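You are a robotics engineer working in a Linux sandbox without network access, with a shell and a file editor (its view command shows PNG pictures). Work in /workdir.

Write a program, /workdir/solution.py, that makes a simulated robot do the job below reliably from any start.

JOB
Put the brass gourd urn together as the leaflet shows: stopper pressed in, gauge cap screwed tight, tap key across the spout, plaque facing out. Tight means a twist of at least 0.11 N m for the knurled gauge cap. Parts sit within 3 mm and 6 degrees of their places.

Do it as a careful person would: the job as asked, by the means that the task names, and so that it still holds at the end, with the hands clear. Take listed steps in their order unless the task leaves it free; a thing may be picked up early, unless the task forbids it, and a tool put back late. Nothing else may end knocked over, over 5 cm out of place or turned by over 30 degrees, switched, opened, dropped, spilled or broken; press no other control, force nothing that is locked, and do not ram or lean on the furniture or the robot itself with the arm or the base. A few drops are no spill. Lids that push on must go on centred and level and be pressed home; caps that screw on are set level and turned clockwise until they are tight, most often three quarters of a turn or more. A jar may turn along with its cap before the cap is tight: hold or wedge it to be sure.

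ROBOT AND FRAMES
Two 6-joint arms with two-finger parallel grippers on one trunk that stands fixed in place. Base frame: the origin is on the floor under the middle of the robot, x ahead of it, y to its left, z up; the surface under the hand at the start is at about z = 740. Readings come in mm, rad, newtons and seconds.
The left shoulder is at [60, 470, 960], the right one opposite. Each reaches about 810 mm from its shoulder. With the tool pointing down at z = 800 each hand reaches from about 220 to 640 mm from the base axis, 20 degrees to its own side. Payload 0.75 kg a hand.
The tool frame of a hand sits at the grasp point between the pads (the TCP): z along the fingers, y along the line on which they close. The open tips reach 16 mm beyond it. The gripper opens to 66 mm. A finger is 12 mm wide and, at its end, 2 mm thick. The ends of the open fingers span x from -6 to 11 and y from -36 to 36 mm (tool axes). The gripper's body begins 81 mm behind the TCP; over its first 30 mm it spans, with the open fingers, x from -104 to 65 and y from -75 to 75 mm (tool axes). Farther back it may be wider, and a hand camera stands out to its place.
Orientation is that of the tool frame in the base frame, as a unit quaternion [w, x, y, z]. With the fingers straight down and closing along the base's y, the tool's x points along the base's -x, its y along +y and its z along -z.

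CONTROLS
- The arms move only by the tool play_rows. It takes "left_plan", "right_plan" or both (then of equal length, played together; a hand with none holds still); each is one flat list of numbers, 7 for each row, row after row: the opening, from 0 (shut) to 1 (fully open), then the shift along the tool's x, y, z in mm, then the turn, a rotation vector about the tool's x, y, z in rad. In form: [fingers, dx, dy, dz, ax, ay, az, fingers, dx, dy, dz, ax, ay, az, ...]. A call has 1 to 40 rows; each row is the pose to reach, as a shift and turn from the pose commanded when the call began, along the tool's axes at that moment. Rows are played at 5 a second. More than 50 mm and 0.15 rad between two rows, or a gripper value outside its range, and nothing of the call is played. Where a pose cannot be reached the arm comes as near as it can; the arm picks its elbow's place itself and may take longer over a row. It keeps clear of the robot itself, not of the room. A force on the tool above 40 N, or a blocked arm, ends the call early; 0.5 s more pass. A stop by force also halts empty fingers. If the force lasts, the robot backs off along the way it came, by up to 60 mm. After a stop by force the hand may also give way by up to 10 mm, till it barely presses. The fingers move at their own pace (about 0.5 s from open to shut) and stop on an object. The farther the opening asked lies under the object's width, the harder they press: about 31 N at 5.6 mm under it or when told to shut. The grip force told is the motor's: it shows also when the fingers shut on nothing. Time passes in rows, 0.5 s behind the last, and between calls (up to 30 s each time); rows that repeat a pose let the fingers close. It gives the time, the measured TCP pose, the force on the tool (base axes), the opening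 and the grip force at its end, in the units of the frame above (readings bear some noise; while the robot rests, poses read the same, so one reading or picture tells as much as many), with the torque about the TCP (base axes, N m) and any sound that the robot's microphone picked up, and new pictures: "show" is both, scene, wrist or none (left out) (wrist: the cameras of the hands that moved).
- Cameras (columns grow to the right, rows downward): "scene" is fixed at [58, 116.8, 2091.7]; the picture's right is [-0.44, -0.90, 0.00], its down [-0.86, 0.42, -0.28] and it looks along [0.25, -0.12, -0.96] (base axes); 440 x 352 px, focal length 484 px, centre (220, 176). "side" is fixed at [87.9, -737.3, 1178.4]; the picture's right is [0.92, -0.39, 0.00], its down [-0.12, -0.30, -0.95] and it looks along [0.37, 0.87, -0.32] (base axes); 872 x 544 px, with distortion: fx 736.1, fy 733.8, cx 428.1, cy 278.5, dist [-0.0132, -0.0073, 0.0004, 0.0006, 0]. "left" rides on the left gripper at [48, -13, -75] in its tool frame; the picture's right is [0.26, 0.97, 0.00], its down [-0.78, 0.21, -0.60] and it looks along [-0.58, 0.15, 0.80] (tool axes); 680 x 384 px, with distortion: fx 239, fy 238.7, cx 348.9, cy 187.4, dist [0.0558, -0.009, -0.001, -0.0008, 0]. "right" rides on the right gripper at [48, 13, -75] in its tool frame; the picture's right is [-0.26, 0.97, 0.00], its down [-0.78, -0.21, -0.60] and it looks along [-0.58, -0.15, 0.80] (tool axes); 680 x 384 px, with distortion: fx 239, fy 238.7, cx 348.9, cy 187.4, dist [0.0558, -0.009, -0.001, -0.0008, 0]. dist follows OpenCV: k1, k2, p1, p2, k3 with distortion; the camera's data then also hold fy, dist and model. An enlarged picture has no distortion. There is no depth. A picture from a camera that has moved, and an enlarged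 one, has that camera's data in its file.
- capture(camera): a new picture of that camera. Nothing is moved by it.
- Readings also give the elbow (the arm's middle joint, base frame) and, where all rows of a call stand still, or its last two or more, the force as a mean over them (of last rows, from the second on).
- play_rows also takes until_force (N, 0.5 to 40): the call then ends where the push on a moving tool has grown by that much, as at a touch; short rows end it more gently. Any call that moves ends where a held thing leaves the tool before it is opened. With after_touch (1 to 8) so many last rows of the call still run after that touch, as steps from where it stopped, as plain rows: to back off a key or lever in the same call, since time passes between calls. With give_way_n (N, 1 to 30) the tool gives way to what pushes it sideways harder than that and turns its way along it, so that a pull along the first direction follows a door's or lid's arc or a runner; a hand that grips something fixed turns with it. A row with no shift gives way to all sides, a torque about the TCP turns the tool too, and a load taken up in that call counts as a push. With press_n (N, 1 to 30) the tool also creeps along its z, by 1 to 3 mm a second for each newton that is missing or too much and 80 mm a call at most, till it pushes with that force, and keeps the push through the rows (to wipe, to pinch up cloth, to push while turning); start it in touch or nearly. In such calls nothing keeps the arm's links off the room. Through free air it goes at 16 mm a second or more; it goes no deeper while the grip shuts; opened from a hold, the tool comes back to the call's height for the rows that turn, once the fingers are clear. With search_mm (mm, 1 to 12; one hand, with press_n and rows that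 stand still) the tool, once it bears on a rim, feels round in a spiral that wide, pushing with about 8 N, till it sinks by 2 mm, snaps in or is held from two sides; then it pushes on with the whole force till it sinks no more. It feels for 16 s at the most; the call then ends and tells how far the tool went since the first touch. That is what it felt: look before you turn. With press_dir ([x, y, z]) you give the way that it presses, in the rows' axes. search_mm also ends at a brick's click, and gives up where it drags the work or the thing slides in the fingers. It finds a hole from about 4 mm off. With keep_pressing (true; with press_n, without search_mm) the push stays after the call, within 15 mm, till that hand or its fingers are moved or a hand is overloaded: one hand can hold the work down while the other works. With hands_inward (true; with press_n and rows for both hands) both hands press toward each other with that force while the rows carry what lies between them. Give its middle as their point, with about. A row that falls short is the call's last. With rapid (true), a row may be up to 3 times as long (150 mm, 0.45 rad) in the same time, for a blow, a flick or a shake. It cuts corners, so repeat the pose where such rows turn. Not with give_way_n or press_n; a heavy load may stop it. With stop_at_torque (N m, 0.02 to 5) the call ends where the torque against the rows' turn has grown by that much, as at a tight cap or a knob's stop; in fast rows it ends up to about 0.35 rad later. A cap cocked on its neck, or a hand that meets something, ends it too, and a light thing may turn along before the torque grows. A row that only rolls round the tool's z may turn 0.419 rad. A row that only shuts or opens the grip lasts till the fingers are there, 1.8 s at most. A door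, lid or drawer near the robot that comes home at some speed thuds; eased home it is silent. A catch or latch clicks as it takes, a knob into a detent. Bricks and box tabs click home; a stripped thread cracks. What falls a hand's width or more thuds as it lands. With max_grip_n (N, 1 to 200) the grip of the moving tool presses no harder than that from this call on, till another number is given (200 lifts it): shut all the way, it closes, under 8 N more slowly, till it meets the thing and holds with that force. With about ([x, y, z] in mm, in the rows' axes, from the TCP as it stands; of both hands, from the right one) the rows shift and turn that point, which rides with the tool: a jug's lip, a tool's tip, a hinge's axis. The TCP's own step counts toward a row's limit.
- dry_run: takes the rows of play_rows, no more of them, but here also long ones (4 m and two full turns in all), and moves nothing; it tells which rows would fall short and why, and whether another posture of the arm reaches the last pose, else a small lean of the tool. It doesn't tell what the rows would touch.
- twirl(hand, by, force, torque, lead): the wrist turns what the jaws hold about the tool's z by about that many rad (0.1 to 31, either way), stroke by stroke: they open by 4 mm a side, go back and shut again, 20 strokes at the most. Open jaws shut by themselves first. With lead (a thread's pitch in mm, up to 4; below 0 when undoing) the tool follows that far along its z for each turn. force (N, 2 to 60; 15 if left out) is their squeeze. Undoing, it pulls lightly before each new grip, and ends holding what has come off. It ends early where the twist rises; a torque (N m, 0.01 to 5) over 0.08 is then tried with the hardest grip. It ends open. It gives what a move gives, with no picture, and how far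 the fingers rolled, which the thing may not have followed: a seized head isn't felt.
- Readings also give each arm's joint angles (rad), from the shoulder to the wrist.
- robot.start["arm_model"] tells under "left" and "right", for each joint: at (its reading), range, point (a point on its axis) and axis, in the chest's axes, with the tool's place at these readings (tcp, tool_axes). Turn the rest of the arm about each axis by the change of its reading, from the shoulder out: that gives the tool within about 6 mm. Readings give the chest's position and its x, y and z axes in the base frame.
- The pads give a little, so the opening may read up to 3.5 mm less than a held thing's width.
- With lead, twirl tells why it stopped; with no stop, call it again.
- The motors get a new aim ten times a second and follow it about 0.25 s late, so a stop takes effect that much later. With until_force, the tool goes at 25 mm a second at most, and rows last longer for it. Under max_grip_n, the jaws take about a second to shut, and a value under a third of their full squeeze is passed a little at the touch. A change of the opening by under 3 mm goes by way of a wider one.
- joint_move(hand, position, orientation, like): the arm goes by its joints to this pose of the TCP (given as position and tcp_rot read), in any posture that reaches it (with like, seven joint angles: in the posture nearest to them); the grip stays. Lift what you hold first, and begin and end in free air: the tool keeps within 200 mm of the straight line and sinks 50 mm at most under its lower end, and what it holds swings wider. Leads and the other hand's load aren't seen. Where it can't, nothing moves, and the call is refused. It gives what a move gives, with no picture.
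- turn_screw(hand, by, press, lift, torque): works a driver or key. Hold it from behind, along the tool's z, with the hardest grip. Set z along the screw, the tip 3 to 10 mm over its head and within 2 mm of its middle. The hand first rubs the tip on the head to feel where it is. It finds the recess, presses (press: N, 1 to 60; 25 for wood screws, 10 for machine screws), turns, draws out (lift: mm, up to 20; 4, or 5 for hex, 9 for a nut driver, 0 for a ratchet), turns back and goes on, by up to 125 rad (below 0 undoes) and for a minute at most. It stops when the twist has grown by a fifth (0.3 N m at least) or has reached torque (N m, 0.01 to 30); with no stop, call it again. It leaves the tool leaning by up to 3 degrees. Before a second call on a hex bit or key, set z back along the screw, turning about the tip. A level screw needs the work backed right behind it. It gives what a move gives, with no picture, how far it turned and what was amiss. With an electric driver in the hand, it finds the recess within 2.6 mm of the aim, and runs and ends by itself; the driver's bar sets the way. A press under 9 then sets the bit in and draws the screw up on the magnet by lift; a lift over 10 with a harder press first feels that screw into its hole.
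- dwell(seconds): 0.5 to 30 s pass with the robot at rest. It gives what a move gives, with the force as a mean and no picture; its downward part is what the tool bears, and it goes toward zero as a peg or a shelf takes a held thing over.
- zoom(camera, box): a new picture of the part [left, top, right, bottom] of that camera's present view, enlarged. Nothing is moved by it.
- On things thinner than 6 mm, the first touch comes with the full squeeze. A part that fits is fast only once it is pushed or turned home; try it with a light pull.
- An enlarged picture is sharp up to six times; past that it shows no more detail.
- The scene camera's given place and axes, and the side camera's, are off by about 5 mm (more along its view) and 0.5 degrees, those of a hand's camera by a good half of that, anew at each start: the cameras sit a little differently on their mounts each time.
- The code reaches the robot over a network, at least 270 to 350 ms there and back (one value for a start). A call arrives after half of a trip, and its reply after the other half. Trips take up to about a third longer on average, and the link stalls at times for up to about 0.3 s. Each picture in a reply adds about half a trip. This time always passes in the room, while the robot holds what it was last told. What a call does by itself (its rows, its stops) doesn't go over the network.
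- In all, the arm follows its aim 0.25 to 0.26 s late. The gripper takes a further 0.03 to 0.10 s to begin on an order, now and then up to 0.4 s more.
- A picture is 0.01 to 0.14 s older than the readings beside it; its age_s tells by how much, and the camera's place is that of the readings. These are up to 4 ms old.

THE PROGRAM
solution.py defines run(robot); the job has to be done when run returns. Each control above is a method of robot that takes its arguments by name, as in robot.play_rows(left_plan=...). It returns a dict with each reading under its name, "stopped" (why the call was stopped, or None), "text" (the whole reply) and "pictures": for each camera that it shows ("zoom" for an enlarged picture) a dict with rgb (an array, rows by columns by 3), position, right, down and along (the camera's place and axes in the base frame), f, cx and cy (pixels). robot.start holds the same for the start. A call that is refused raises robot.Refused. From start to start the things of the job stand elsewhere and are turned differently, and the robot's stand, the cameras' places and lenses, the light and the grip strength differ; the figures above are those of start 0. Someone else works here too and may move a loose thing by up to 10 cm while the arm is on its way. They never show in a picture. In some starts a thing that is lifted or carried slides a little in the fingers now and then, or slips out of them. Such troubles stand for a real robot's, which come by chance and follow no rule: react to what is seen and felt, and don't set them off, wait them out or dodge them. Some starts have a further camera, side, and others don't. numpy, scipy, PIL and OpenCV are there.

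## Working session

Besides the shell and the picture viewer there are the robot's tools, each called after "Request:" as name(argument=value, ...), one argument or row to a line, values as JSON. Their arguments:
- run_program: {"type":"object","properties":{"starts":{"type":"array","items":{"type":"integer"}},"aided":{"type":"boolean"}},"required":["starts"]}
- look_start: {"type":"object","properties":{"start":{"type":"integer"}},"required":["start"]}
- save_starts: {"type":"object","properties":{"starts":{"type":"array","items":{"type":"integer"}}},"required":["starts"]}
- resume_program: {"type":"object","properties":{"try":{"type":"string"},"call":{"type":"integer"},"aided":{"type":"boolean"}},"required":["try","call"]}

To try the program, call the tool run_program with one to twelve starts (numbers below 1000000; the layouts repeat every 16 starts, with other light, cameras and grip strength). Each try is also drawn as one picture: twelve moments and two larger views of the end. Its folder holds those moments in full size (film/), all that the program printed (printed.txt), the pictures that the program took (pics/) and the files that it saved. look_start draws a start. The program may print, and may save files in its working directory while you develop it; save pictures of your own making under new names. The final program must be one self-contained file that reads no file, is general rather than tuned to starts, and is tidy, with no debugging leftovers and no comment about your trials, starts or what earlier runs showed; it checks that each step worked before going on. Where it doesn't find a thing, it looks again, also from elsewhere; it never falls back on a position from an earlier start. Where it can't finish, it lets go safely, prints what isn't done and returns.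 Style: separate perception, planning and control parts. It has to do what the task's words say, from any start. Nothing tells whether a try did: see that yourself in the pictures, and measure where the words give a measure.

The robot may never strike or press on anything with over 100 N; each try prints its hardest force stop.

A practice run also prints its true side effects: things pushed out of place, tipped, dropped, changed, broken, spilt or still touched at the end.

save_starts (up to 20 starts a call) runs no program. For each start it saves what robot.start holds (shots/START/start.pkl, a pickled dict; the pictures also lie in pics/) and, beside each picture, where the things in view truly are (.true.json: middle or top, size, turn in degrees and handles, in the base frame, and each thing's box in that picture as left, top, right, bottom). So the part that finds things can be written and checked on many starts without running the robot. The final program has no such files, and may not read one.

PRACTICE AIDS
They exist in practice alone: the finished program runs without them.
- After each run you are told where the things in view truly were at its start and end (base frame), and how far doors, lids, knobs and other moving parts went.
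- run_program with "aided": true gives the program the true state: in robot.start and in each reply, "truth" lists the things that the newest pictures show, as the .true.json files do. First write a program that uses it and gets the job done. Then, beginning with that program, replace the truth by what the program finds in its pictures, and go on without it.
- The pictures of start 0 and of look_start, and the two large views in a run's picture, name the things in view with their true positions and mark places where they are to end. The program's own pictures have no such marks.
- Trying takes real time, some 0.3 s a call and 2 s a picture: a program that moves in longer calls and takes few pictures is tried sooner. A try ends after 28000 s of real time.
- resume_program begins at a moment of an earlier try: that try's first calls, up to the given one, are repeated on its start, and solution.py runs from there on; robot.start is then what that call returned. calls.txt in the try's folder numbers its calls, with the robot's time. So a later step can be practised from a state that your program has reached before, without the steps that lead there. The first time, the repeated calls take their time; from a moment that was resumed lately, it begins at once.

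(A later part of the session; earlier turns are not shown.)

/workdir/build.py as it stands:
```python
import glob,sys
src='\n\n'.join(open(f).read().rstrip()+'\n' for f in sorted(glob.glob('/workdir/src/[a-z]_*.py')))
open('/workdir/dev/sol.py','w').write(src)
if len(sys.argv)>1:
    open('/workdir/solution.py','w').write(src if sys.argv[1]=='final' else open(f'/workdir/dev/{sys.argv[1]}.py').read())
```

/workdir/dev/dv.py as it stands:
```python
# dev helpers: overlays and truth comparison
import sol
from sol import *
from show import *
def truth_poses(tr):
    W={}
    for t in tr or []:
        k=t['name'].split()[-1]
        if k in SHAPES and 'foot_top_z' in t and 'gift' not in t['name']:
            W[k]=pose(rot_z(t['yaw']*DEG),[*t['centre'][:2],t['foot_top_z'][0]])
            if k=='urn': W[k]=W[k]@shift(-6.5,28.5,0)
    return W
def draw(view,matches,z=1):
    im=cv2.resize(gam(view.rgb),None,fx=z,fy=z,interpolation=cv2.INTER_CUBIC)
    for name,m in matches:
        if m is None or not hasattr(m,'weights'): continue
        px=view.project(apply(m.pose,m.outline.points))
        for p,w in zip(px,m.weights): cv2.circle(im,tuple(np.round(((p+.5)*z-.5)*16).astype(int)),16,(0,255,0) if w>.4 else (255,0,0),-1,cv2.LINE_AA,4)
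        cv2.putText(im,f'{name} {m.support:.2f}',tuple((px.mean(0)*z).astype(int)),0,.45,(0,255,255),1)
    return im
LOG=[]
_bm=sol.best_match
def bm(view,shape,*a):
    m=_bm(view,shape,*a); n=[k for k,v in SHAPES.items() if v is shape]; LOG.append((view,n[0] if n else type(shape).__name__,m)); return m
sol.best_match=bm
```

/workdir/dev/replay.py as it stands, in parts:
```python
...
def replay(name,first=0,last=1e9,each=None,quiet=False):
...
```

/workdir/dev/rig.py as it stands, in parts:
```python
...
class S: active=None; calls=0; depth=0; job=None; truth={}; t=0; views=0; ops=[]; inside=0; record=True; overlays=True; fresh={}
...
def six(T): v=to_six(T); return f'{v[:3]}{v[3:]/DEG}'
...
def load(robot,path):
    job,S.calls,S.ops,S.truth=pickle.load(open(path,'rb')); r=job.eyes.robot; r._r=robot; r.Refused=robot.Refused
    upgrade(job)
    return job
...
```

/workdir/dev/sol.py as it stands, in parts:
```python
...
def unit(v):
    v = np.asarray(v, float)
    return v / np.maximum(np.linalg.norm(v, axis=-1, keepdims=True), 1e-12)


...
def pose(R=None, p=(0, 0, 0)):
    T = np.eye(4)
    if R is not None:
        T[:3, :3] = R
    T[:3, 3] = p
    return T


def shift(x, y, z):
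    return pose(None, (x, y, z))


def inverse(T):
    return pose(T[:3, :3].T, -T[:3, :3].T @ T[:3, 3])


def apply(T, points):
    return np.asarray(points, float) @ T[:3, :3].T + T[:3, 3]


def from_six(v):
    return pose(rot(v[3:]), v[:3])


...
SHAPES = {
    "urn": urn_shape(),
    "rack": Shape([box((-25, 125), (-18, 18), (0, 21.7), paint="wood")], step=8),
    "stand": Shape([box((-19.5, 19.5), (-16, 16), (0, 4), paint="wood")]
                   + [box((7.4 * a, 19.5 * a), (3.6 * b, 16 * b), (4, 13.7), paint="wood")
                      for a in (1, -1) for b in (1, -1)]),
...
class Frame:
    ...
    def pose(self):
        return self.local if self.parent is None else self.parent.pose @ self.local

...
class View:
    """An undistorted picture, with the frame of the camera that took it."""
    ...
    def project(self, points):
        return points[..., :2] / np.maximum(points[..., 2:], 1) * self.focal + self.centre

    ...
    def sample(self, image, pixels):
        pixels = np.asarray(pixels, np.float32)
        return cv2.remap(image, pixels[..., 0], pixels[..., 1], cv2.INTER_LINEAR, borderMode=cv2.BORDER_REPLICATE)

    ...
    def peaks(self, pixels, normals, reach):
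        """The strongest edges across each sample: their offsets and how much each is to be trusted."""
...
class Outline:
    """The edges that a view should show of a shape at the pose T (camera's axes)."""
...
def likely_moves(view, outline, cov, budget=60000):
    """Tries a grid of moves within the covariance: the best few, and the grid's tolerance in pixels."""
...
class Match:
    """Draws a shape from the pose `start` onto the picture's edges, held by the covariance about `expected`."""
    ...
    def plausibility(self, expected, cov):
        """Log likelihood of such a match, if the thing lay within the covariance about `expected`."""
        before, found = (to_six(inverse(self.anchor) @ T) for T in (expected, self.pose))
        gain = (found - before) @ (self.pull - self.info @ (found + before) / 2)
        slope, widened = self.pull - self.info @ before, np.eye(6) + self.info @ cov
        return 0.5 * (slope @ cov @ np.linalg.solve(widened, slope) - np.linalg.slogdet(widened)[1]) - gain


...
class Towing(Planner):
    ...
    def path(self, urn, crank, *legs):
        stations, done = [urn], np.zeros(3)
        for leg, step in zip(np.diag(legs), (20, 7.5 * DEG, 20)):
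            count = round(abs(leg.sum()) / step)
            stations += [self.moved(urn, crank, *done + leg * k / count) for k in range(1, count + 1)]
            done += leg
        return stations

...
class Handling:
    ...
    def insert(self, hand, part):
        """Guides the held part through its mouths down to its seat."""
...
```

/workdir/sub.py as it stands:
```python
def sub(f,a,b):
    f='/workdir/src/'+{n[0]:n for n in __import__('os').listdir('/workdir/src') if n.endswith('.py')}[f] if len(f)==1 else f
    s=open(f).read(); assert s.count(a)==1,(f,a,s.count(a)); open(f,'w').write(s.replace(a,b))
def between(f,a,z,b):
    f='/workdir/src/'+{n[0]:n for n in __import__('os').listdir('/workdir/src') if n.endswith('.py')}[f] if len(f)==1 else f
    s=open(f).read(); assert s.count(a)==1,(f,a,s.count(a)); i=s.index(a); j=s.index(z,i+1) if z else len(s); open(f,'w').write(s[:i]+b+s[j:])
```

```bash
cd /workdir && cat src/j_job.py dev/rig.py dev/t_run.py dev/replay.py
```

```text
# ======================================================================
# The job: what to do next, from what is seen
# ======================================================================

MOST_SETBACKS, MOST_TRIES, MOST_TOWS = 30, 8, 10


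class GiveUp(Exception):
    """The job cannot be finished."""


class Job(Handling):
    def __init__(self, robot):
        super().__init__(robot)
        self.troubles = Setback, Stopped, robot.Refused
        self.setbacks, self.shaken = 0, False
        self.started = self.calibrated = False
        self.towing, self.tows, self.urn_placed = Towing(self.eyes), 0, False
        self.snapped, self.done = False, []
        self.tries = dict.fromkeys(PARTS, 0)

    # ---------------------------------------------------------------- taking stock

    def begin(self):
        for hand, arm in self.arms.items():
            up = hand.kinematics.solve(raised(hand.pose, max(1060 - hand.pose[2, 3], 0)), slack=0.1)
            arm.travel([q for q in (up, hand.kinematics.solve(rest_pose(hand))) if q is not None])
            arm.reset_aim()
        self.started = True

    def survey(self):
        """Looks at all things from above, and searches for those that are not where they were."""
        for hand in self.arms:
            self.rest(hand)
        view = self.eyes.from_above()
        for name in LOOKS:
            thing = self.things[name]
            if thing in self.eyes.known() and not isinstance(thing.parent, Hand) and thing.parent is not self.urn:
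                shows = self.eyes.check(view, thing)
                if thing.parent is self.eyes.table or thing.doubts:
                    thing.known = (bool(shows) or shows is None and not thing.doubts) and thing.doubts < 2
        missing = [name for name in LOOKS if not self.things[name].known and not self.eyes.find_again(view, name)]
        self.eyes.note_clutter(view)
        self.urn_placed, self.urn.doubts = False, 0
        for name in missing:
            self.search(name)

    def search(self, name):
        """Looks for a thing with the hands' cameras, beginning where it was last seen."""
        last = self.things[name].pose[:2, 3]
        for spot in sorted(table_grid(150, (330, 660, -250, 360)), key=lambda spot: np.linalg.norm(spot[:2] - last)):
            for hand in self.arms:
                toward = spot - hand.kinematics.shoulder
                T = self.planner.vantage(hand, spot, np.arctan2(toward[1], toward[0]), 25 * DEG, 380)
                if T is not None:
                    self.go(hand, T)
                    if self.eyes.find(self.eyes.from_hand(hand), name, around(spot, 130)):
                        return
        raise GiveUp(f"the {name} is nowhere to be seen")

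    def calibrate(self):
        """Shows each hand's camera the table from some sides, which tells how its arm and it are really set."""
        for hand in self.arms:
            self.eyes.look(hand)
            middle = self.urn.pose[:3, 3] + 70 * UP
            for turn, tilt in ((-25, 42), (25, 18)):
                toward = middle - hand.kinematics.shoulder
                T = self.planner.vantage(hand, middle, np.arctan2(toward[1], toward[0]) + turn * DEG, tilt * DEG, 330)
                if T is not None:
                    self.go(hand, T)
                    self.eyes.look(hand)
        self.calibrated = True

    def read_plaque(self):
        """Looks at a face of the plaque until it is clear which side bears the text."""
        plaque = self.things["plaque"]
        normal = heading(plaque.pose) + np.pi / 2
        for aside, tilt, hand, face in itertools.product((35, -35, 55, -55, 0), (25, 10, 40), self.arms, (0, np.pi)):
            if self.eyes.lettering >= 1:
                return
            T = self.planner.vantage(hand, apply(plaque.pose, (0, 0, 24)), normal + face + aside * DEG, tilt * DEG, 170)
            if T is not None:
                self.go(hand, T)
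                self.see(hand, plaque)

    def inspect(self, part):
        """Measures a part in its seat afresh, from several sides. One that does not show has to be searched for."""
        thing, sightings = self.things[part.name], []
        self.eyes.seat(thing, thing.pose, sure=False)
        top = apply(self.seat(part), (0, 0, thing.shape.high[2]))
        for (turn, tilt), hand in itertools.product(((0, 45), (30, 30), (-30, 30), (0, 15), (60, 20), (-60, 20)), self.arms):
            toward = top - hand.kinematics.shoulder
            T = self.planner.vantage(hand, top, np.arctan2(toward[1], toward[0]) + turn * DEG, tilt * DEG, 190)
            if T is not None and len(sightings) < 3:
                self.go(hand, T)
                if self.eyes.look(hand, [self.urn], self.urn.cloud()) == [False]:
                    self.urn.doubts += 1
                    raise Setback("the urn is not where it should be")
                sightings += [shows for shows in self.eyes.look(hand, [thing], thing.cloud()) if shows is not None]
        if sum(sightings) <= len(sightings) / 2:
            self.eyes.mislaid(thing)
        thing.doubts = 0

    def free_hands(self):
        """After a setback: finds out what the hands still hold, and takes them clear."""
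        for hand, arm in self.arms.items():
            arm.wait()
            if hand.held and hand.opening < hand.grip.width - 7:
                arm.jaws(hand.grip.opening)
                self.eyes.lost(hand)
            elif not hand.held and arm.jaw_aim == 0:
                arm.jaws(hand.opening + 16)
            hand.strain()
        for hand in self.arms:
            for _ in range(7):
                if self.planner.is_clear(hand):
                    break
                self.lift(hand, 25)

    def seated(self, part):
        """Whether the part stands in its seat, if not yet pressed or screwed home."""
        thing = self.things[part.name]
        off = inverse(part.seat) @ thing.local
        middle = apply(off, thing.shape.centre) - thing.shape.centre
        turn = 0 if thing.shape.round else wrap(heading(off), np.pi if part.name == "key" else 2 * np.pi)
        return (thing.parent is self.urn and np.linalg.norm(middle[:2]) < 2.4 and middle[2] < part.proud + 2
                and np.hypot(lean(off), turn) < 4.8 * DEG)

    # ---------------------------------------------------------------- steps

    def place_urn(self, part):
        """Tows the urn if the hands cannot fit the part as it stands. Those round its belly are judged together."""
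        parts = list(PARTS.values())[len(self.done):] if part.seat[:2, 3].any() else [part]
        if PARTS["plaque"] in parts:
            self.read_plaque()
        tow = self.towing.plan(parts) if self.tows < MOST_TOWS else None
        self.urn_placed = tow is None
        if tow:
            self.tows += 1
            self.tow(*tow)
            self.survey()

    def fetch(self, part):
        """Takes the part up so that it can be fitted, or stands it where that will be possible."""
        self.tries[part.name] += 1
        if self.tries[part.name] > MOST_TRIES:
            raise GiveUp(f"the {part.name} cannot be fitted")
        poses = self.planner.poses()
        hold = self.planner.transfer(part, poses[part.name], self.seat(part), poses)
        if hold.quality < WORKABLE and self.tries[part.name] < MOST_TRIES - 2:
            quality, first, spot = self.planner.detour(part)
            if quality > hold.quality + 0.1:
                self.pick(part, first)
                return self.set_aside(first.hand, spot)
        if hold.hand is None:
            raise Setback(f"no hand can fit the {part.name}")
        self.pick(part, hold)

    def fit(self, hand, part):
        self.arms[hand].heard = ""
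        self.insert(hand, part)
        if part.name == "stopper":
            self.snapped = self.press(hand)
        self.release(hand, in_urn=True)

    def finish(self, part):
        """Checks a part that has been put in, and screws it home if it is the cap. One that is amiss is fitted anew."""
        thing = self.things[part.name]
        if thing.doubts or not self.seated(part):
            self.inspect(part)
        if not thing.known:
            return
        if not self.seated(part) or part.name == "stopper" and not self.snapped and self.height_of(part) > 0.8:
            self.fetch(part)
        elif part.name != "cap" or self.screw_cap():
            self.done.append(part.name)
            thing.mishap, self.urn_placed = None, False
        elif self.height_of(part) > part.proud - 0.7:
            self.fetch(part)
        else:
            raise Setback("the cap does not come tight")

    def put_down(self, hand):
        """Stands what the hand holds on the table."""
        part = PARTS[hand.held.name]
        for spot in self.planner.free_spots(part.name):
            for turn in [0] if hand.held.shape.round else np.arange(8) * np.pi / 4:
                if self.planner.way_in(hand, loose(part), hand.grip, spot @ spin(turn)) is not None:
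                    return self.set_aside(hand, spot @ spin(turn))
        raise Setback(f"there is no place for the {part.name}")

    def advance(self):
        """Does the next step."""
        part, holder = list(PARTS.values())[len(self.done)], next((hand for hand in self.arms if hand.held), None)
        if not self.started:
            self.begin()
        elif self.shaken:
            self.free_hands()
            self.survey()
            self.shaken = False
        elif not all(thing.known for thing in self.things.values()):
            self.survey()
        elif not self.calibrated:
            self.calibrate()
        elif holder and self.planner.way_in(holder, part, holder.grip, self.seat(part)) is None:
            self.put_down(holder)
        elif holder:
            self.fit(holder, part)
        elif not self.urn_placed:
            self.place_urn(part)
        elif self.things[part.name].parent is self.urn:
            self.finish(part)
        else:
            self.fetch(part)

    def leave(self):
        """Stands down what the hands may hold, and takes them away."""
        for _ in range(3):
            try:
                if self.shaken:
                    self.free_hands()
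                for hand in sorted(self.arms, key=lambda hand: not hand.held):
                    if hand.held:
                        self.put_down(hand)
                    self.rest(hand)
                return
            except self.troubles:
                self.shaken = True

    def work(self):
        while len(self.done) < len(PARTS) and self.setbacks < MOST_SETBACKS:
            try:
                self.advance()
            except self.troubles as trouble:
                print("Setback:", trouble)
                self.setbacks, self.shaken, self.planner.whim = self.setbacks + 1, True, 0.25
            except GiveUp as reason:
                print("Giving up:", reason)
                break
        self.leave()
        left = [name for name in PARTS if name not in self.done]
        print("Not done: " + ", ".join(left) if left else "The urn is put together.")


def run(robot):
    Job(robot).work()
# dev wrapper: logging, overlays, checkpoints, recording for replay
import sys; sys.path.insert(0,'/workdir/dev')
import sol
from sol import *
import dv, pickle, os, time, json, traceback, functools
np.set_printoptions(suppress=True,precision=1,linewidth=220)
OUT=open('log.txt','w',buffering=1) if '/runs/' in os.getcwd() else sys.stdout
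class S: active=None; calls=0; depth=0; job=None; truth={}; t=0; views=0; ops=[]; inside=0; record=True; overlays=True; fresh={}
def log(*a): print(f'{S.calls:4d} '+' '*S.depth+' '.join(' '.join(map(str,a)).split()).replace('[ ','[').replace(' ]',']'),file=OUT)
class Rec:
    def __init__(s,r): s._r=r; s.start=r.start; s.Refused=r.Refused
    def __getattr__(s,n):
        if n.startswith('_'): raise AttributeError(n)
        def f(**k):
            S.calls+=1; r=getattr(s._r,n)(**k); S.t=r.get('t',S.t)
            if r.get('truth'):
                S.fresh={t['name'].split()[-1]:t for t in r['truth'] if 'gift' not in t['name']}; S.truth.update(S.fresh)
            if n in('zoom','capture'):
                (key,p),=r['pictures'].items(); f=os.path.abspath(f'p{S.calls:04d}.png'); cv2.imwrite(f,p['rgb'],[cv2.IMWRITE_PNG_COMPRESSION,1])
                S.ops.append(('pic',S.calls,key,f,{a:b for a,b in p.items() if a!='rgb'},S.fresh if r.get('truth') else {}))
            if r.get('stopped'): log('STOPPED',r['stopped'])
            extra={k:v for k,v in r.items() if any(w in k for w in ('sound','short','heard'))}
            if extra: log('EXTRA',extra)
            return r
        return f
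    def __getstate__(s): return dict(start={k:v for k,v in s.start.items()})
    def __setstate__(s,d): s.__dict__.update(d)
def six(T): v=to_six(T); return f'{v[:3]}{v[3:]/DEG}'
def flush():
    by={}
    for v,n,m in dv.LOG: by.setdefault(id(v),(v,[]))[1].append((n,m))
    for v,ms in by.values() if S.overlays else ():
        cv2.imwrite(f'{S.overlays if isinstance(S.overlays,str) else "."}/v{S.calls:04d}.jpg',dv.draw(v,ms)[...,::-1])
    txt=' '.join(f'{n}{m.support:.2f}'.replace('0.','.')+'!'*m.moved if m else f'{n}-' for _,n,m in dv.LOG); dv.LOG.clear(); return txt
def wrapm(cls,name,after=None,quiet=False):
    f=getattr(cls,name)
    @functools.wraps(f)
    def g(self,*a,**k):
        if not quiet: log(name,*[getattr(x,'name',None) or (f'{x.hand.name} q{x.quality:.2f} tilt{np.arccos(-x.grasp[2,2])/DEG:.0f} turn{x.turn/DEG:.0f}' if isinstance(x,Hold) and x.hand else f'{x:.2f}' if isinstance(x,float) else '') for x in a]); S.depth+=1
        try: r=f(self,*a,**k)
        except Exception as e:
            if not quiet and not getattr(e,'told',0): log('!!',repr(e)); e.told=1
            raise
        finally: S.depth-=not quiet
        if after: after(self,r,*a,**k)
        return r
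    setattr(cls,name,g)
def enc(x):
    if isinstance(x,Thing): return ('T',x.name)
    if isinstance(x,Hand): return ('H',x.name)
    if isinstance(x,View): return ('V',)
    if isinstance(x,(list,tuple)) and (not x or isinstance(x[0],Thing)): return ('L',[t.name for t in x])
    return ('X',x)
def record(cls,name):
    raw=cls.__dict__[name]; static=isinstance(raw,staticmethod); f=getattr(cls,name)
    def g(self,*a,**k):
        if not S.inside and S.record: S.ops.append(('op',S.calls,name,enc(self) if cls is Hand else None,[enc(x) for x in a],{n:enc(x) for n,x in k.items()}))
        S.inside+=1
        try: return f(*a,**k) if static else f(self,*a,**k)
        finally: S.inside-=1
    setattr(cls,name,g)
def true_centre(t):
    c=np.array(t['centre'],float)
    return c-rot_z(t['yaw']*DEG)@(6.5,-28.5,74) if t['name'].endswith('urn') else c
def error(E,t):
    """estimate minus truth, relative to the urn where near it"""
    if t.name not in S.fresh or 'urn' not in S.truth or t.name not in PARTS: return None
    c=apply(t.pose,(0,0,t.shape.high[2]/2)); u=E.things['urn'].pose[:3,3]
    return (c-u)-(true_centre(S.fresh[t.name])-true_centre(S.truth['urn'])) if np.linalg.norm((c-u)[:2])<125 else None
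def rel(E,t):
    p=PARTS.get(t.name)
    if not p: return ''
    D=inverse(E.things['urn'].pose@p.seat)@t.pose; s=''
    if np.linalg.norm(D[:2,3])<25: s=f' seat{D[:3,3]}{np.round(to_six(D)[3:]/DEG if not t.shape.round else (D[:2,2]/DEG)).astype(int)}'
    if isinstance(t.parent,Hand): s+=f' in{np.round(apply(t.local,(0,0,t.parent.grip.height))-PAD).astype(int)} t{np.arctan2(-t.local[0,2],-t.local[2,2])/DEG:.0f}/{t.local[1,2]/DEG:.0f}'
    e=error(E,t)
    return s+('' if e is None else f' e{e}')
def after_look(E,r,hand,wanted=(),points=None):
    b=getattr(S,'before',None); d=to_six(inverse(b)@hand.pose)
    log('look' if not wanted or hand is S.active else 'OTHER',flush(),f'dH{np.linalg.norm(d[:3]):.1f}',rel(E,wanted[0]) if wanted else '')
def after_pic(E,r,hand,*a,**k): S.before=hand.pose.copy()
for n in('look','gripped','released','lost','mislaid','seat','wrung','from_above','check','find','note_clutter'): record(Eyes,n)
record(Hand,'strain')
wrapm(Arm,'take',lambda A,r,*a: S.ops.append(('take',S.calls,A.hand.name,A.hand.q.copy(),A.hand.opening)),True)
wrapm(Eyes,'look',after_look,True); wrapm(Eyes,'from_hand',after_pic,True)
wrapm(Eyes,'find',lambda E,r,v,n,*a,**k: log('find',n,r,E.things[n].pose[:3,3],f'{heading(E.things[n].pose)/DEG:.0f}',' '.join(f'{m.support:.2f}' for _,_,m in dv.LOG[-5:] if m)) if not r or S.calls>40 else None,True)
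wrapm(Eyes,'note_clutter',lambda *a: log('above',flush()) if S.calls>40 else flush(),True)
wrapm(Thing,'turn_round',lambda *a: log('plaque turned round'),True)
wrapm(Arm,'settle',lambda A,r,*a,**k: log('settle',r) if np.linalg.norm(r[:2])>1.2 or abs(r[2])>2.4 else None,True)
for n in ('pick','pinch','insert','release','set_aside','tow','press','screw_cap','free_hands','inspect','leave','survey','fetch','put_down','search','read_plaque','calibrate'):
    if hasattr(Job,n) and n!='pinch': wrapm(Job,n)
_see=Job.see
def see(self,hand,*a,**k): S.active=hand; return _see(self,hand,*a,**k)
Job.see=see
wrapm(Job,'lower',lambda J,r,*a,**k: log(f'lowered {r:.1f}'),True)
_sink=Arm.sink
def sink(A,point,goal):
    tr=[]; f=lambda: tr.append(f'{(apply(A.hand.pose,point)-goal)[2]:.0f}:{A.borne(point):.1f}'); f()
    def slide(*a,**k): r=Arm.slide(A,*a,**k); f(); return r
    A.slide=slide
    try: _sink(A,point,goal)
    finally: del A.slide; log('sink',*tr)
Arm.sink=sink
wrapm(Job,'finish',lambda J,r,p: log('DONE',p.name,rel(J.eyes,J.things[p.name])) if p.name in J.done else None,True)
wrapm(Job,'wring',lambda J,r,h: log(f'wring {r[1]*100:.0f} {r[0]/DEG:.0f} h{J.height_of(PARTS["cap"]):.1f}',f'true{(S.truth["cap"]["yaw"]-S.truth["urn"]["yaw"])%360:.0f}' if 'cap' in S.truth else ''),True)
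wrapm(Job,'pinch',lambda J,r,t,h,*a: log('pinched',t.name,h.hand.opening) if abs(h.hand.opening-h.grip.width)>2.5 else None,True)
wrapm(Towing,'plan',lambda P,r,*a: r and log(f'tow plan turn {wrap(heading(r[1][-1])-heading(r[1][0]))/DEG:.0f} to',r[1][-1][:2,3],f'{heading(r[1][-1])/DEG:.0f}',r[0].grip.height),True)
_adv=Job.advance
def advance(self):
    pickle.dump((self,S.calls,S.ops,S.truth),open(f'state_{S.calls}.pkl','wb'))
    if S.calls>=S.stop or self.setbacks>=S.patience or S.until(self): log('dev stop'); raise KeyboardInterrupt
    try: return _adv(self)
    except Exception as e:
        if not getattr(e,'told',0): log('!!',repr(e))
        raise
Job.advance=advance
def load(robot,path):
    job,S.calls,S.ops,S.truth=pickle.load(open(path,'rb')); r=job.eyes.robot; r._r=robot; r.Refused=robot.Refused
    upgrade(job)
    return job
def upgrade(job):
    for t in job.things.values(): t.shape=SHAPES[t.name]
def main(robot,state=None,stop=99999,patience=5,until=lambda job: False,before=None):
    job=load(robot,state) if state else Job(Rec(robot)); t=time.time(); S.stop,S.patience,S.until=stop,job.setbacks+patience,until
    if before: before(job)
    try: job.work()
    except KeyboardInterrupt: pass
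    except Exception: traceback.print_exc(file=OUT); print(traceback.format_exc()[-120:])
    pickle.dump((job.eyes.robot.start,S.ops),open('ops.pkl','wb'))
    log('end',f'sim {S.t} real {time.time()-t:.0f} setbacks {job.setbacks} left',[p for p in PARTS if p not in job.done]); return job
import sys; sys.path.insert(0,'/workdir/dev')
import rig
def run(robot): rig.main(robot)
# python dev/replay.py RUN_START from to : replays the estimator from the last checkpoint; log to stdout, overlays to /tmp/ov
import sys,glob; sys.path.insert(0,'/workdir/dev')
import rig
from rig import *
class Fake:
    def __init__(s,start,pics): s.start,s.pics,s.k=start,pics,0
    def next(s,**k):
        _,S.calls,key,f,meta,truth=s.pics[s.k]; s.k+=1; S.fresh=truth; S.truth.update(truth)
        return {'pictures':{key:dict(meta,rgb=cv2.imread(f))}}
    zoom=capture=next
def folder(name): r,s=name.split('_'); return f'/workdir/runs/{int(r):03d}_start{s}'
def replay(name,first=0,last=1e9,each=None,quiet=False):
    start,ops=pickle.load(open(folder(name)+'/ops.pkl','rb')); S.record=False
    k=max(c for c in (int(f.split('_')[-1][:-4]) for f in glob.glob(folder(name)+'/state_*.pkl')) if c<=first)
    job,S.calls,done,S.truth=pickle.load(open(folder(name)+f'/state_{k}.pkl','rb')); E=job.eyes; upgrade(job)
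    pics=[o for o in ops if o[0]=='pic']; fake=E.robot=Fake(start,pics); view=None; index={p[1]:k for k,p in enumerate(pics)}
    def dec(x):
        return E.things[x[1]] if x[0]=='T' else E.hands[x[1]] if x[0]=='H' else view if x[0]=='V' else [E.things[n] for n in x[1]] if x[0]=='L' else x[1]
    shown=S.overlays; out=rig.OUT
    for o in ops[len(done):]:
        if o[1]>=last: break
        S.overlays=shown if o[1]>=first and not quiet else False; rig.OUT=out if o[1]>=first and not quiet else open('/dev/null','w')
        if o[0]=='take': h=E.hands[o[2]]; h.read(o[3]); h.opening=o[4]; S.active=h
        elif o[0]=='op':
            _,S.calls,n,who,a,k=o; a=[dec(x) for x in a]; k={m:dec(x) for m,x in k.items()}
            if n in('look','from_above'): fake.k=index[S.calls+1]
            if n=='find': a_=E.things[a[1]]; a_.known=False
            r=getattr(dec(who) if who else E,n)(*a,**k)
            if n=='from_above': view=r
            if each: each(E,n,a,r)
    rig.OUT=out; S.overlays=shown; job.view=view
    return job
if __name__=='__main__':
    os.makedirs('/tmp/ov',exist_ok=True); S.overlays='/tmp/ov'
    replay(sys.argv[1],*map(int,sys.argv[2:]))
```

```bash
cd /workdir && python - <<'E'
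from sub import *
sub('/workdir/dev/replay.py',"class Fake:","import __main__\nclass Refused(Exception): pass\n__main__.Refused=Refused\nclass Fake:")
E
python build.py t_run; time python dev/replay.py 40_20 389 432 2>&1 | tail -40; cat m.py; cat dev/dv.py
```

```text
 394 look rack.93 tube.69 dH2.2
 395 OTHER urn.61 rack.93 tube.70 dH0.8
 397 look rack.96 tube.69 dH0.1
 399 look rack.96 tube.68 dH0.4
 403 look rack1.00 tube.74 dH0.2 in[1 0 1] t30/0
 404 OTHER urn.71 rack.92 tube- dH0.1 in[1 0 1] t30/0
 406 look urn.78 rack1.00 dome.42 tube.42 dH0.8 seat[3.1 -2.2 89.3][-1 1] in[1 0 1] t30/0 e[-1.2 0.5 4.1]
 407 OTHER urn.58 dome.87 tube- dH1.5 seat[3.1 -2.2 89.3][-1 1] in[1 0 1] t30/0 e[-1.2 0.6 4.1]
 409 look urn.66 rack.99 dome.48 tube.47 dH0.2 seat[0.6 -1.6 73.2][-1 1] in[1 0 2] t30/-0 e[-0.7 1.3 4.]
 410 OTHER urn.59 dome.74 tube- dH0.1 seat[0.6 -1.6 73.2][-1 1] in[1 0 2] t30/-0 e[-0.7 1.3 4.]
 413 look urn.71 rack.99 dome.44 tube.43 dH0.2 seat[0.3 -1.5 63.5][-1 1] in[1 0 2] t30/-0 e[-0.3 0.8 3.3]
 417 look urn.76 rack.99 dome.49 tube.40 dH0.2 seat[1.2 -0.1 39.8][-1 1] in[1 0 2] t30/-0 e[-0.3 0.3 3.6]
 422 look urn.70 rack1.00 dome.00 tube.39 dH0.4 seat[0.3 -0.3 16.7][-1 1] in[1 0 2] t30/-0 e[-0.7 0.4 3.5]
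 425 look urn.68 rack1.00 tube.52 dH0.1 seat[1.3 -1.5 6.6][-1 1] in[1 0 2] t30/-0 e[-0.1 1.1 3.4]
 429 look urn.70 rack1.00 tube.70! dH0.4 seat[-0.8 2.3 -1.1][0 -1] in[3 0 6] t29/1 e[0.6 -0.7 -1.2]
 430 OTHER urn.63 rack.90 dome.62 tube- key.83 dH0.5 seat[-0.8 2.3 -1.1][0 -1] in[3 0 6] t29/1 e[0.6 -0.7 -1.2]
 431 look urn.70 rack.99 tube.71 dH0.1 seat[-0.8 2. -1.1][0 -1] in[3 0 6] t29/1 e[0.5 -0.5 -1.3]
# montage: python m.py cols RUN_START call...   or   python m.py cols files...
import sys,cv2,glob,numpy as np
cols=int(sys.argv[1]); a=sys.argv[2:]
if '/' not in a[0]:
    r,s=a[0].split('_'); a=[f'/workdir/runs/{int(r):03d}_start{s}/v{int(x):04d}.jpg' for x in a[1:]]
ims=[]; W=680 if cols<3 else 500
for f in a:
    i=cv2.imread(f)
    if i is None: print('missing',f); continue
    i=cv2.resize(i,(W,int(i.shape[0]*W/i.shape[1])),interpolation=cv2.INTER_AREA); cv2.putText(i,f.split('/')[-1],(4,14),0,.5,(0,255,255),1); ims.append(i)
h=max(i.shape[0] for i in ims); ims=[np.pad(i,((0,h-i.shape[0]),(0,0),(0,0))) for i in ims]
while len(ims)%cols: ims.append(0*ims[0])
cv2.imwrite('/tmp/m.png',np.vstack([np.hstack(ims[k:k+cols]) for k in range(0,len(ims),cols)]))
# dev helpers: overlays and truth comparison
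import sol
from sol import *
from show import *
def truth_poses(tr):
    W={}
    for t in tr or []:
        k=t['name'].split()[-1]
        if k in SHAPES and 'foot_top_z' in t and 'gift' not in t['name']:
            W[k]=pose(rot_z(t['yaw']*DEG),[*t['centre'][:2],t['foot_top_z'][0]])
            if k=='urn': W[k]=W[k]@shift(-6.5,28.5,0)
    return W
def draw(view,matches,z=1):
    im=cv2.resize(gam(view.rgb),None,fx=z,fy=z,interpolation=cv2.INTER_CUBIC)
    for name,m in matches:
        if m is None or not hasattr(m,'weights'): continue
        px=view.project(apply(m.pose,m.outline.points))
        for p,w in zip(px,m.weights): cv2.circle(im,tuple(np.round(((p+.5)*z-.5)*16).astype(int)),16,(0,255,0) if w>.4 else (255,0,0),-1,cv2.LINE_AA,4)
        cv2.putText(im,f'{name} {m.support:.2f}',tuple((px.mean(0)*z).astype(int)),0,.45,(0,255,255),1)
    return im
LOG=[]
_bm=sol.best_match
def bm(view,shape,*a):
    m=_bm(view,shape,*a); n=[k for k,v in SHAPES.items() if v is shape]; LOG.append((view,n[0] if n else type(shape).__name__,m)); return m
sol.best_match=bm
real	0m4.896s
user	0m8.225s
sys	0m0.292s
```

```bash
cd /workdir && python m.py 2 /tmp/ov/v0403.jpg /tmp/ov/v0406.jpg /tmp/ov/v0413.jpg /tmp/ov/v0429.jpg
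```

```text
(no output)
```

View /tmp/m.png

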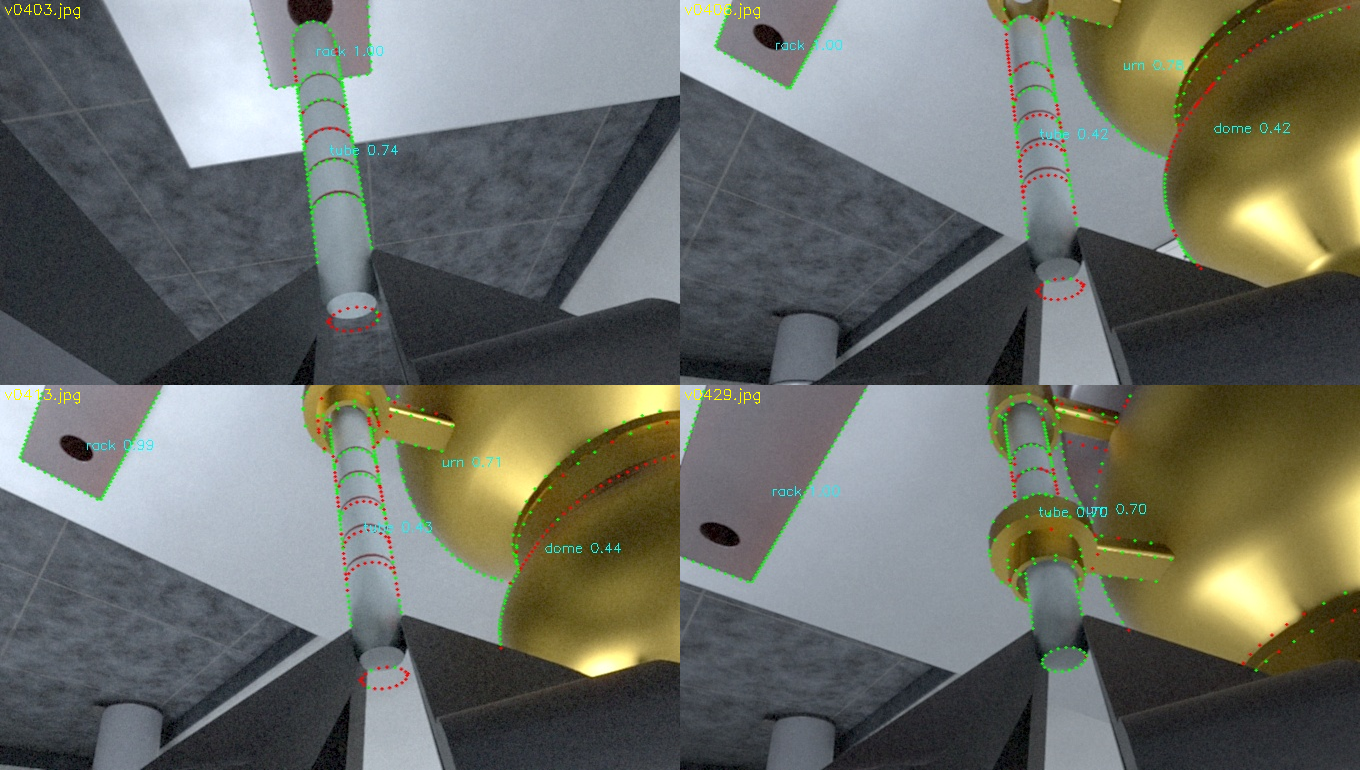

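```bash
cd /workdir && cat > /tmp/t1.py <<'E'
import sys; sys.path.insert(0,'/workdir/dev')
from replay import *
import sol
cap=[]
_bm=dv._bm
def bm(view,shape,*a):
    if shape is SHAPES['tube']: cap.append((S.calls,view,a))
    return _bm(view,shape,*a)
dv._bm=bm
replay('40_20',389,432,quiet=True)
pickle.dump([(c,dict(rgb=v.rgb,f=v.focal,cx=v.centre[0]+.5,cy=v.centre[1]+.5),a) for c,v,a in cap],open('/tmp/tube20.pkl','wb'))
for c,view,(expected,cov,covers,mishap,odds) in cap:
    if c not in (403,406,413): continue
    shape=SHAPES['tube']; o=Outline(view,shape,expected,covers)
    for s in (cov,cov+mishap):
        moves,tol=likely_moves(view,o,s)
        print(c,'n',o.count,'tol',round(tol,1),'sig',np.sqrt(np.diag(s))*[1,1,1,57,57,57])
        for m in moves:
            M=Match(view,shape,expected@from_six(m),expected,s,covers,tol); print('  ',m*[1,1,1,57,57,57],'->',six(inverse(expected)@M.pose),round(M.support,2),round(M.plausibility(expected,s),1))
    for dz in (-2,-3,-4,-5,-6):
        M=Match(view,shape,expected@shift(0,0,dz),expected,cov+mishap,covers,2); print('  dz',dz,six(inverse(expected)@M.pose),round(M.support,2),round(M.plausibility(expected,cov+mishap),1))
E
python /tmp/t1.py
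```

```text
403 n 166 tol 1.3 sig [3.  1.9 1.  1.2 2.  1.2]
   [-2.5 -0.  -0.2 -0.   1.5  0. ] -> [-2.5  0.1 -0.1][0.2 1.4 0. ] 0.74 -7.1
   [ 0.8  0.1 -2.4  0.2 -1.2 -0. ] -> [ 2.1  0.1 -3.4][ 0.2 -1.5 -0. ] 0.71 -13.3
   [ 1.4  0.1  1.7  0.1 -4.3 -0. ] -> [ 0.4  0.1 -1.1][ 0.2 -1.1 -0. ] 0.68 -8.5
403 n 166 tol 3.0 sig [12.1  4.6  6.3  3.1  8.1  2.8]
   [ 2.3  0.  -3.4  0.  -1.6 -0. ] -> [ 2.3  0.1 -4.2][ 0.2 -0.9 -0. ] 0.73 -11.8
   [ 2.  -0.1  6.9 -0.1 -1.1 -0. ] -> [1.8 0.1 7.1][ 0.2 -1.2 -0. ] 0.65 -11.3
   [  0.3   0.1 -10.3   0.1  -0.5  -0. ] -> [-1.2  0.1 -9. ][ 0.2 -0.6  0. ] 0.71 -12.7
  dz -2 [ 0.6  0.1 -5.5][ 0.2  2.1 -0. ] 0.73 -13.9
  dz -3 [ 0.6  0.1 -5.5][ 0.2  2.1 -0. ] 0.73 -13.9
  dz -4 [ 0.6  0.1 -5.6][ 0.2  2.1 -0. ] 0.73 -13.9
  dz -5 [ 0.6  0.1 -5.5][ 0.2  2.1 -0. ] 0.73 -13.8
  dz -6 [-0.2  0.1 -4.3][ 0.2 -1.3  0. ] 0.59 -11.2
406 n 167 tol 1.3 sig [0.5 0.2 0.6 0.2 0.4 1.2]
   [-0.1  0.9 -0.9  0.7  0.  -0. ] -> [-0.6  0.5 -0.4][ 0.5  0.5 -0. ] 0.42 -4.8
406 n 167 tol 2.6 sig [11.7  4.2  6.2  2.8  7.9  2.8]
   [ 4.3  0.8 -4.5  0.5 -3.  -0. ] -> [ 5.1  1.1 -5.7][ 0.9 -2.5 -0.1] 0.56 -11.7
   [  5.2   1.6 -12.7   1.1  -3.8  -0. ] -> [  6.    1.4 -12.8][ 1.1 -4.9 -0.1] 0.5 -13.9
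   [ 5.1  0.3  4.4  0.2 -3.3 -0. ] -> [3.8 0.7 5.6][ 0.7 -2.5 -0.1] 0.46 -10.6
  dz -2 [ 0.2  0.8 -2.5][ 0.7  0.4 -0. ] 0.54 -10.9
  dz -3 [ 3.   0.9 -7. ][ 0.8  0.7 -0.1] 0.6 -14.1
  dz -4 [ 3.1  0.9 -7. ][ 0.8  0.5 -0.1] 0.59 -13.7
  dz -5 [ 3.   0.9 -7. ][ 0.8  0.6 -0.1] 0.59 -13.7
  dz -6 [-0.9  1.  -4. ][ 0.8 -0.6 -0. ] 0.42 -11.0
413 n 158 tol 1.3 sig [0.4 0.1 0.5 0.2 0.3 1.2]
   [ 1.   0.  -1.4  0.  -0.1 -0. ] -> [-0.1  0.2  0. ][ 0.2 -0.1 -0. ] 0.43 -1.4
413 n 158 tol 2.3 sig [11.7  4.2  6.2  2.8  7.9  2.8]
   [ 3.8  0.9 -4.6  0.6 -2.6 -0. ] -> [ 3.9  0.3 -6.4][ 0.2 -1.  -0. ] 0.6 -12.0
   [  3.6   0.9 -11.8   0.6  -2.7  -0. ] -> [  2.2   0.4 -12. ][ 0.3 -1.5 -0. ] 0.54 -11.9
   [ 1.5  0.3  8.   0.2 -0.8 -0. ] -> [2.1 0.3 7.1][ 0.2 -1.  -0. ] 0.49 -10.7
  dz -2 [ 0.4  0.4 -2.6][ 0.3  0.3 -0. ] 0.54 -10.4
  dz -3 [ 3.9  0.3 -6.3][ 0.2 -1.  -0.1] 0.6 -11.9
  dz -4 [ 3.9  0.3 -6.3][ 0.3 -1.  -0. ] 0.59 -11.9
  dz -5 [ 3.9  0.3 -6.4][ 0.2 -0.9 -0. ] 0.59 -11.9
  dz -6 [-1.5  0.4 -4. ][ 0.2 -0.1  0. ] 0.46 -10.5
```

```bash
cd /workdir && cat > /tmp/t2.py <<'E'
import sys; sys.path.insert(0,'/workdir/dev')
from replay import *
D=pickle.load(open('/tmp/tube20.pkl','rb')); shape=SHAPES['tube']; ims=[]
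for c,p,(expected,cov,covers,mishap,odds) in D:
    if c not in (403,406): continue
    view=View(p,None)
    for dz in (-3,):
        M=Match(view,shape,expected@shift(0,0,dz),expected,cov+mishap,covers,2)
        M=Match(view,shape,M.pose,expected,cov+mishap,covers,2)
        im=dv.draw(view,[('t',M)],3); px=(M.outline.pixels.mean(0)*3).astype(int)
        ims.append(im[:,max(px[0]-220,0):px[0]+220])
        raw=cv2.resize(dv.gam(view.rgb),None,fx=3,fy=3,interpolation=cv2.INTER_CUBIC); ims.append(raw[:,max(px[0]-150,0):px[0]+150])
cv2.imwrite('/tmp/m.png',np.hstack(ims)[...,::-1])
E
python /tmp/t2.py
```

```text
(no output)
```

View /tmp/m.png

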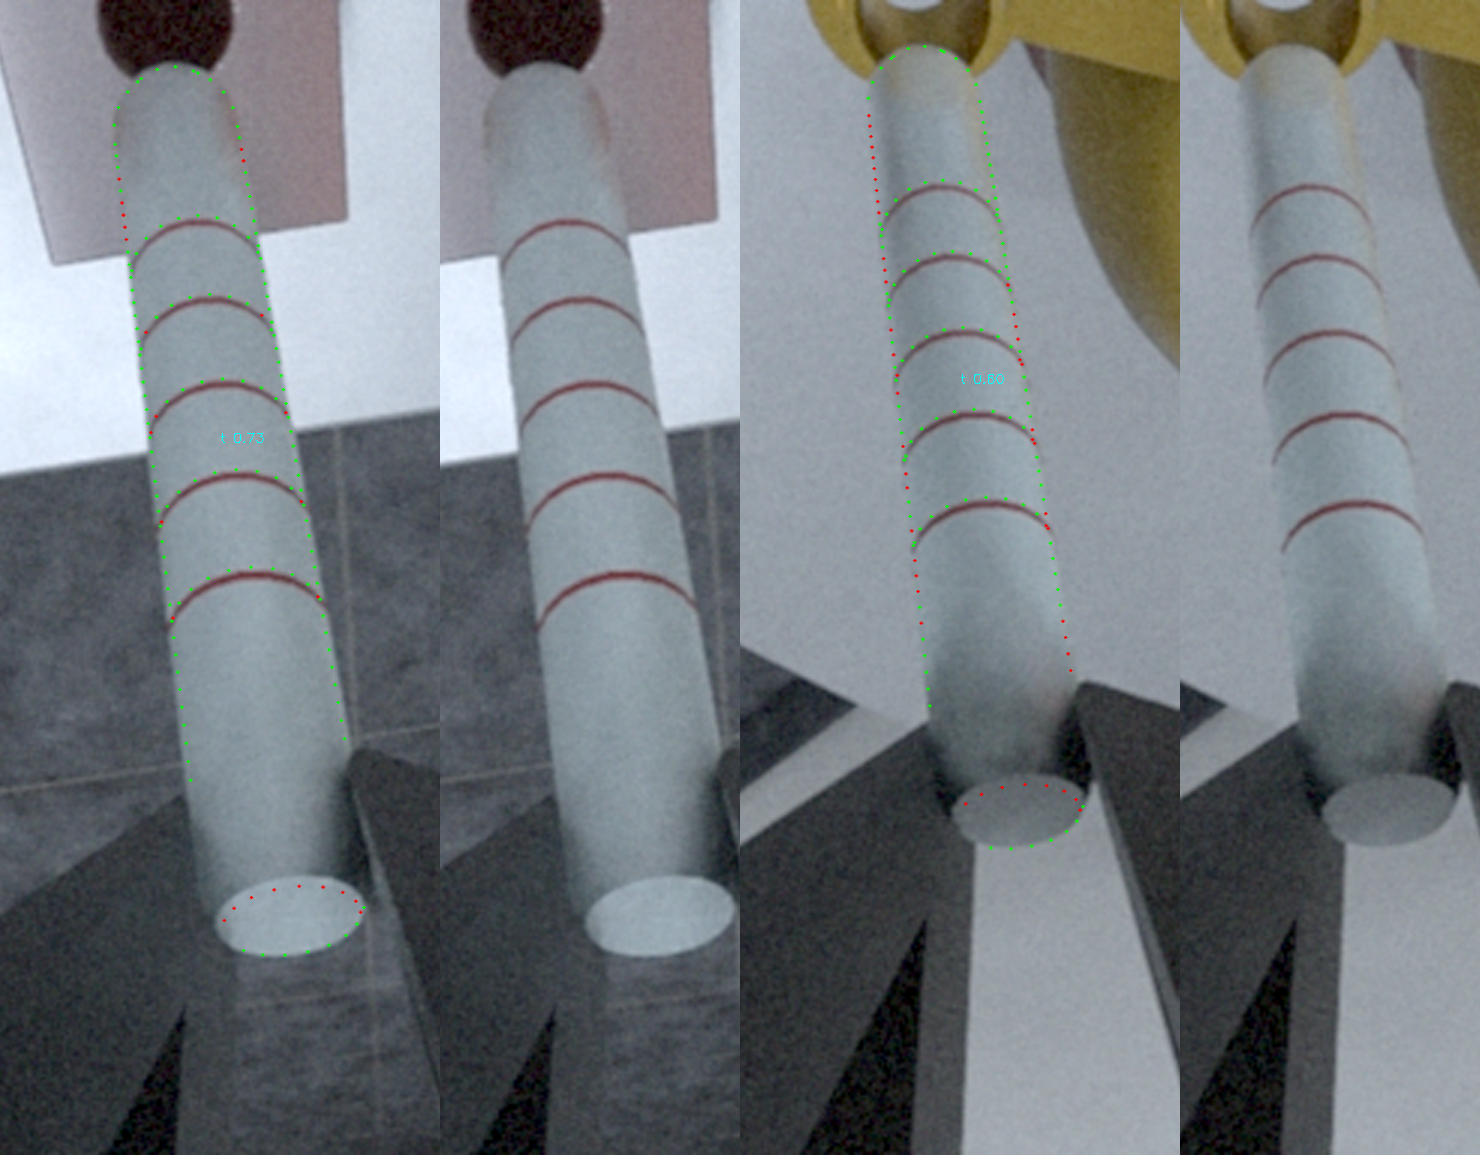

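```bash
cd /workdir && cat > /tmp/t3.py <<'E'
import sys; sys.path.insert(0,'/workdir/dev')
from replay import *
from scipy.optimize import least_squares
D=pickle.load(open('/tmp/tube20.pkl','rb')); shape=SHAPES['tube']
def fit(view,T,covers):
    x=np.array([0,0,0,0,0, 22.5,32.5,42.5,52.5,62.5, 5.0, 0.0])
    def pts(x):
        P=T@from_six(np.append(x[:5]*[1,1,1,.01,.01],0)); eye=inverse(P)[:3,3]; b=np.arctan2(eye[1],eye[0]); off=np.arccos(6/np.hypot(*eye[:2])); out=[]
        def ring(r,z,a): return np.column_stack([r*np.cos(b+a),r*np.sin(b+a),z+0*a])
        for s in (1,-1):
            z=np.linspace(5,72,30); out.append((ring(6,z,s*off+0*z),ring(6,z+.1,s*off+0*z),0))
        a=np.linspace(-1,1,11)
        for k in range(5): out.append((ring(6,x[5+k],a),ring(6,x[5+k],a+.01),1))
        a=np.linspace(-np.pi,np.pi,24,endpoint=False); out.append((ring(x[10],90,a),ring(x[10],90,a+.01),2))
        a=np.linspace(-.7,.7,9); out.append((ring(6,2+x[11],a),ring(6,2+x[11],a+.01),3))
        p=np.vstack([view.project(apply(P,o[0])) for o in out]); q=np.vstack([view.project(apply(P,o[1])) for o in out])
        return p,unit(q-p)@[[0,-1],[1,0]],np.concatenate([[o[2]]*len(o[0]) for o in out])
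    for reach in (7,6,4,3,2,2):
        p,n,kind=pts(x); off,tr=view.peaks(p,n,reach); k=np.argmax(tr,1); o=off[np.arange(len(p)),k]; w=tr[np.arange(len(p)),k]
        st=np.arange(-reach-3,reach+3.1,.25); prof=view.sample(view.lab,p[:,None]+st[:,None]*n[:,None]); red=prof[...,1]-.5*prof[...,0]
        red=red-np.median(red,1)[:,None]; red=np.maximum(red-.5*red.max(1)[:,None],0); ro=(red*st).sum(1)/red.sum(1)
        o=np.where(kind==1,ro,o); w=np.where(kind==1,1,w); tgt=p+o[:,None]*n
        r=least_squares(lambda x: w*np.sum((pts(x)[0]-tgt)*n,1),x,loss='soft_l1',f_scale=.4); x=r.x
    return x,np.sqrt(np.mean(r.fun**2))
np.set_printoptions(precision=2)
for c,p,(expected,cov,covers,mishap,odds) in D:
    if c not in (403,406,409,413,394,397,399): continue
    view=View(p,None)
    M=Match(view,shape,expected@shift(0,0,-3*(c>400)),expected,cov+mishap,covers,2)
    x,e=fit(view,M.pose,covers); print(c,x,round(e,2),six(inverse(expected)@M.pose@from_six(np.append(x[:5]*[1,1,1,.01,.01],0))))
E
python /tmp/t3.py
```

```text
394 [-4.33  0.42 -0.24  0.55  5.18 14.94 36.68 46.12 55.64 65.24  5.18  7.33] 1.1 [-2.38 -0.12 -2.01][ 0.01  1.65 -0.  ]
397 [-0.98  0.05 -3.03  0.11  1.54 25.68 35.44 45.23 55.04 64.89  5.14  7.49] 0.84 [-1.71 -0.26 -1.62][-0.1   0.69 -0.  ]
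399 [-2.73 -0.04  1.35  0.01  0.87 24.23 34.42 44.56 54.67 64.75  5.03  7.88] 0.78 [-0.62 -0.1  -0.98][-0.17 -0.56  0.  ]
403 [-1.46  0.    2.99  0.06 -4.89 24.43 34.57 44.7  54.79 64.88  4.97 -0.96] 0.28 [-0.72  0.12 -2.5 ][ 0.2  -0.7  -0.04]
406 [-0.38 -0.05  1.34 -0.27 -3.14 24.01 34.04 44.12 54.23 64.35  5.09 -0.95] 0.59 [ 2.59  0.81 -5.66][ 0.64 -1.11 -0.09]
409 [-0.32  0.04  0.41 -0.03 -1.13 23.93 33.82 43.79 53.83 63.95  5.29 -0.35] 0.79 [ 3.28  0.52 -6.73][ 0.36 -0.3  -0.07]
413 [-2.37 -0.    1.84 -0.07 -0.79 25.12 35.05 44.98 54.95 64.93  4.97  3.53] 0.66 [ 1.49  0.32 -4.54][ 0.2  -1.44 -0.05]
```

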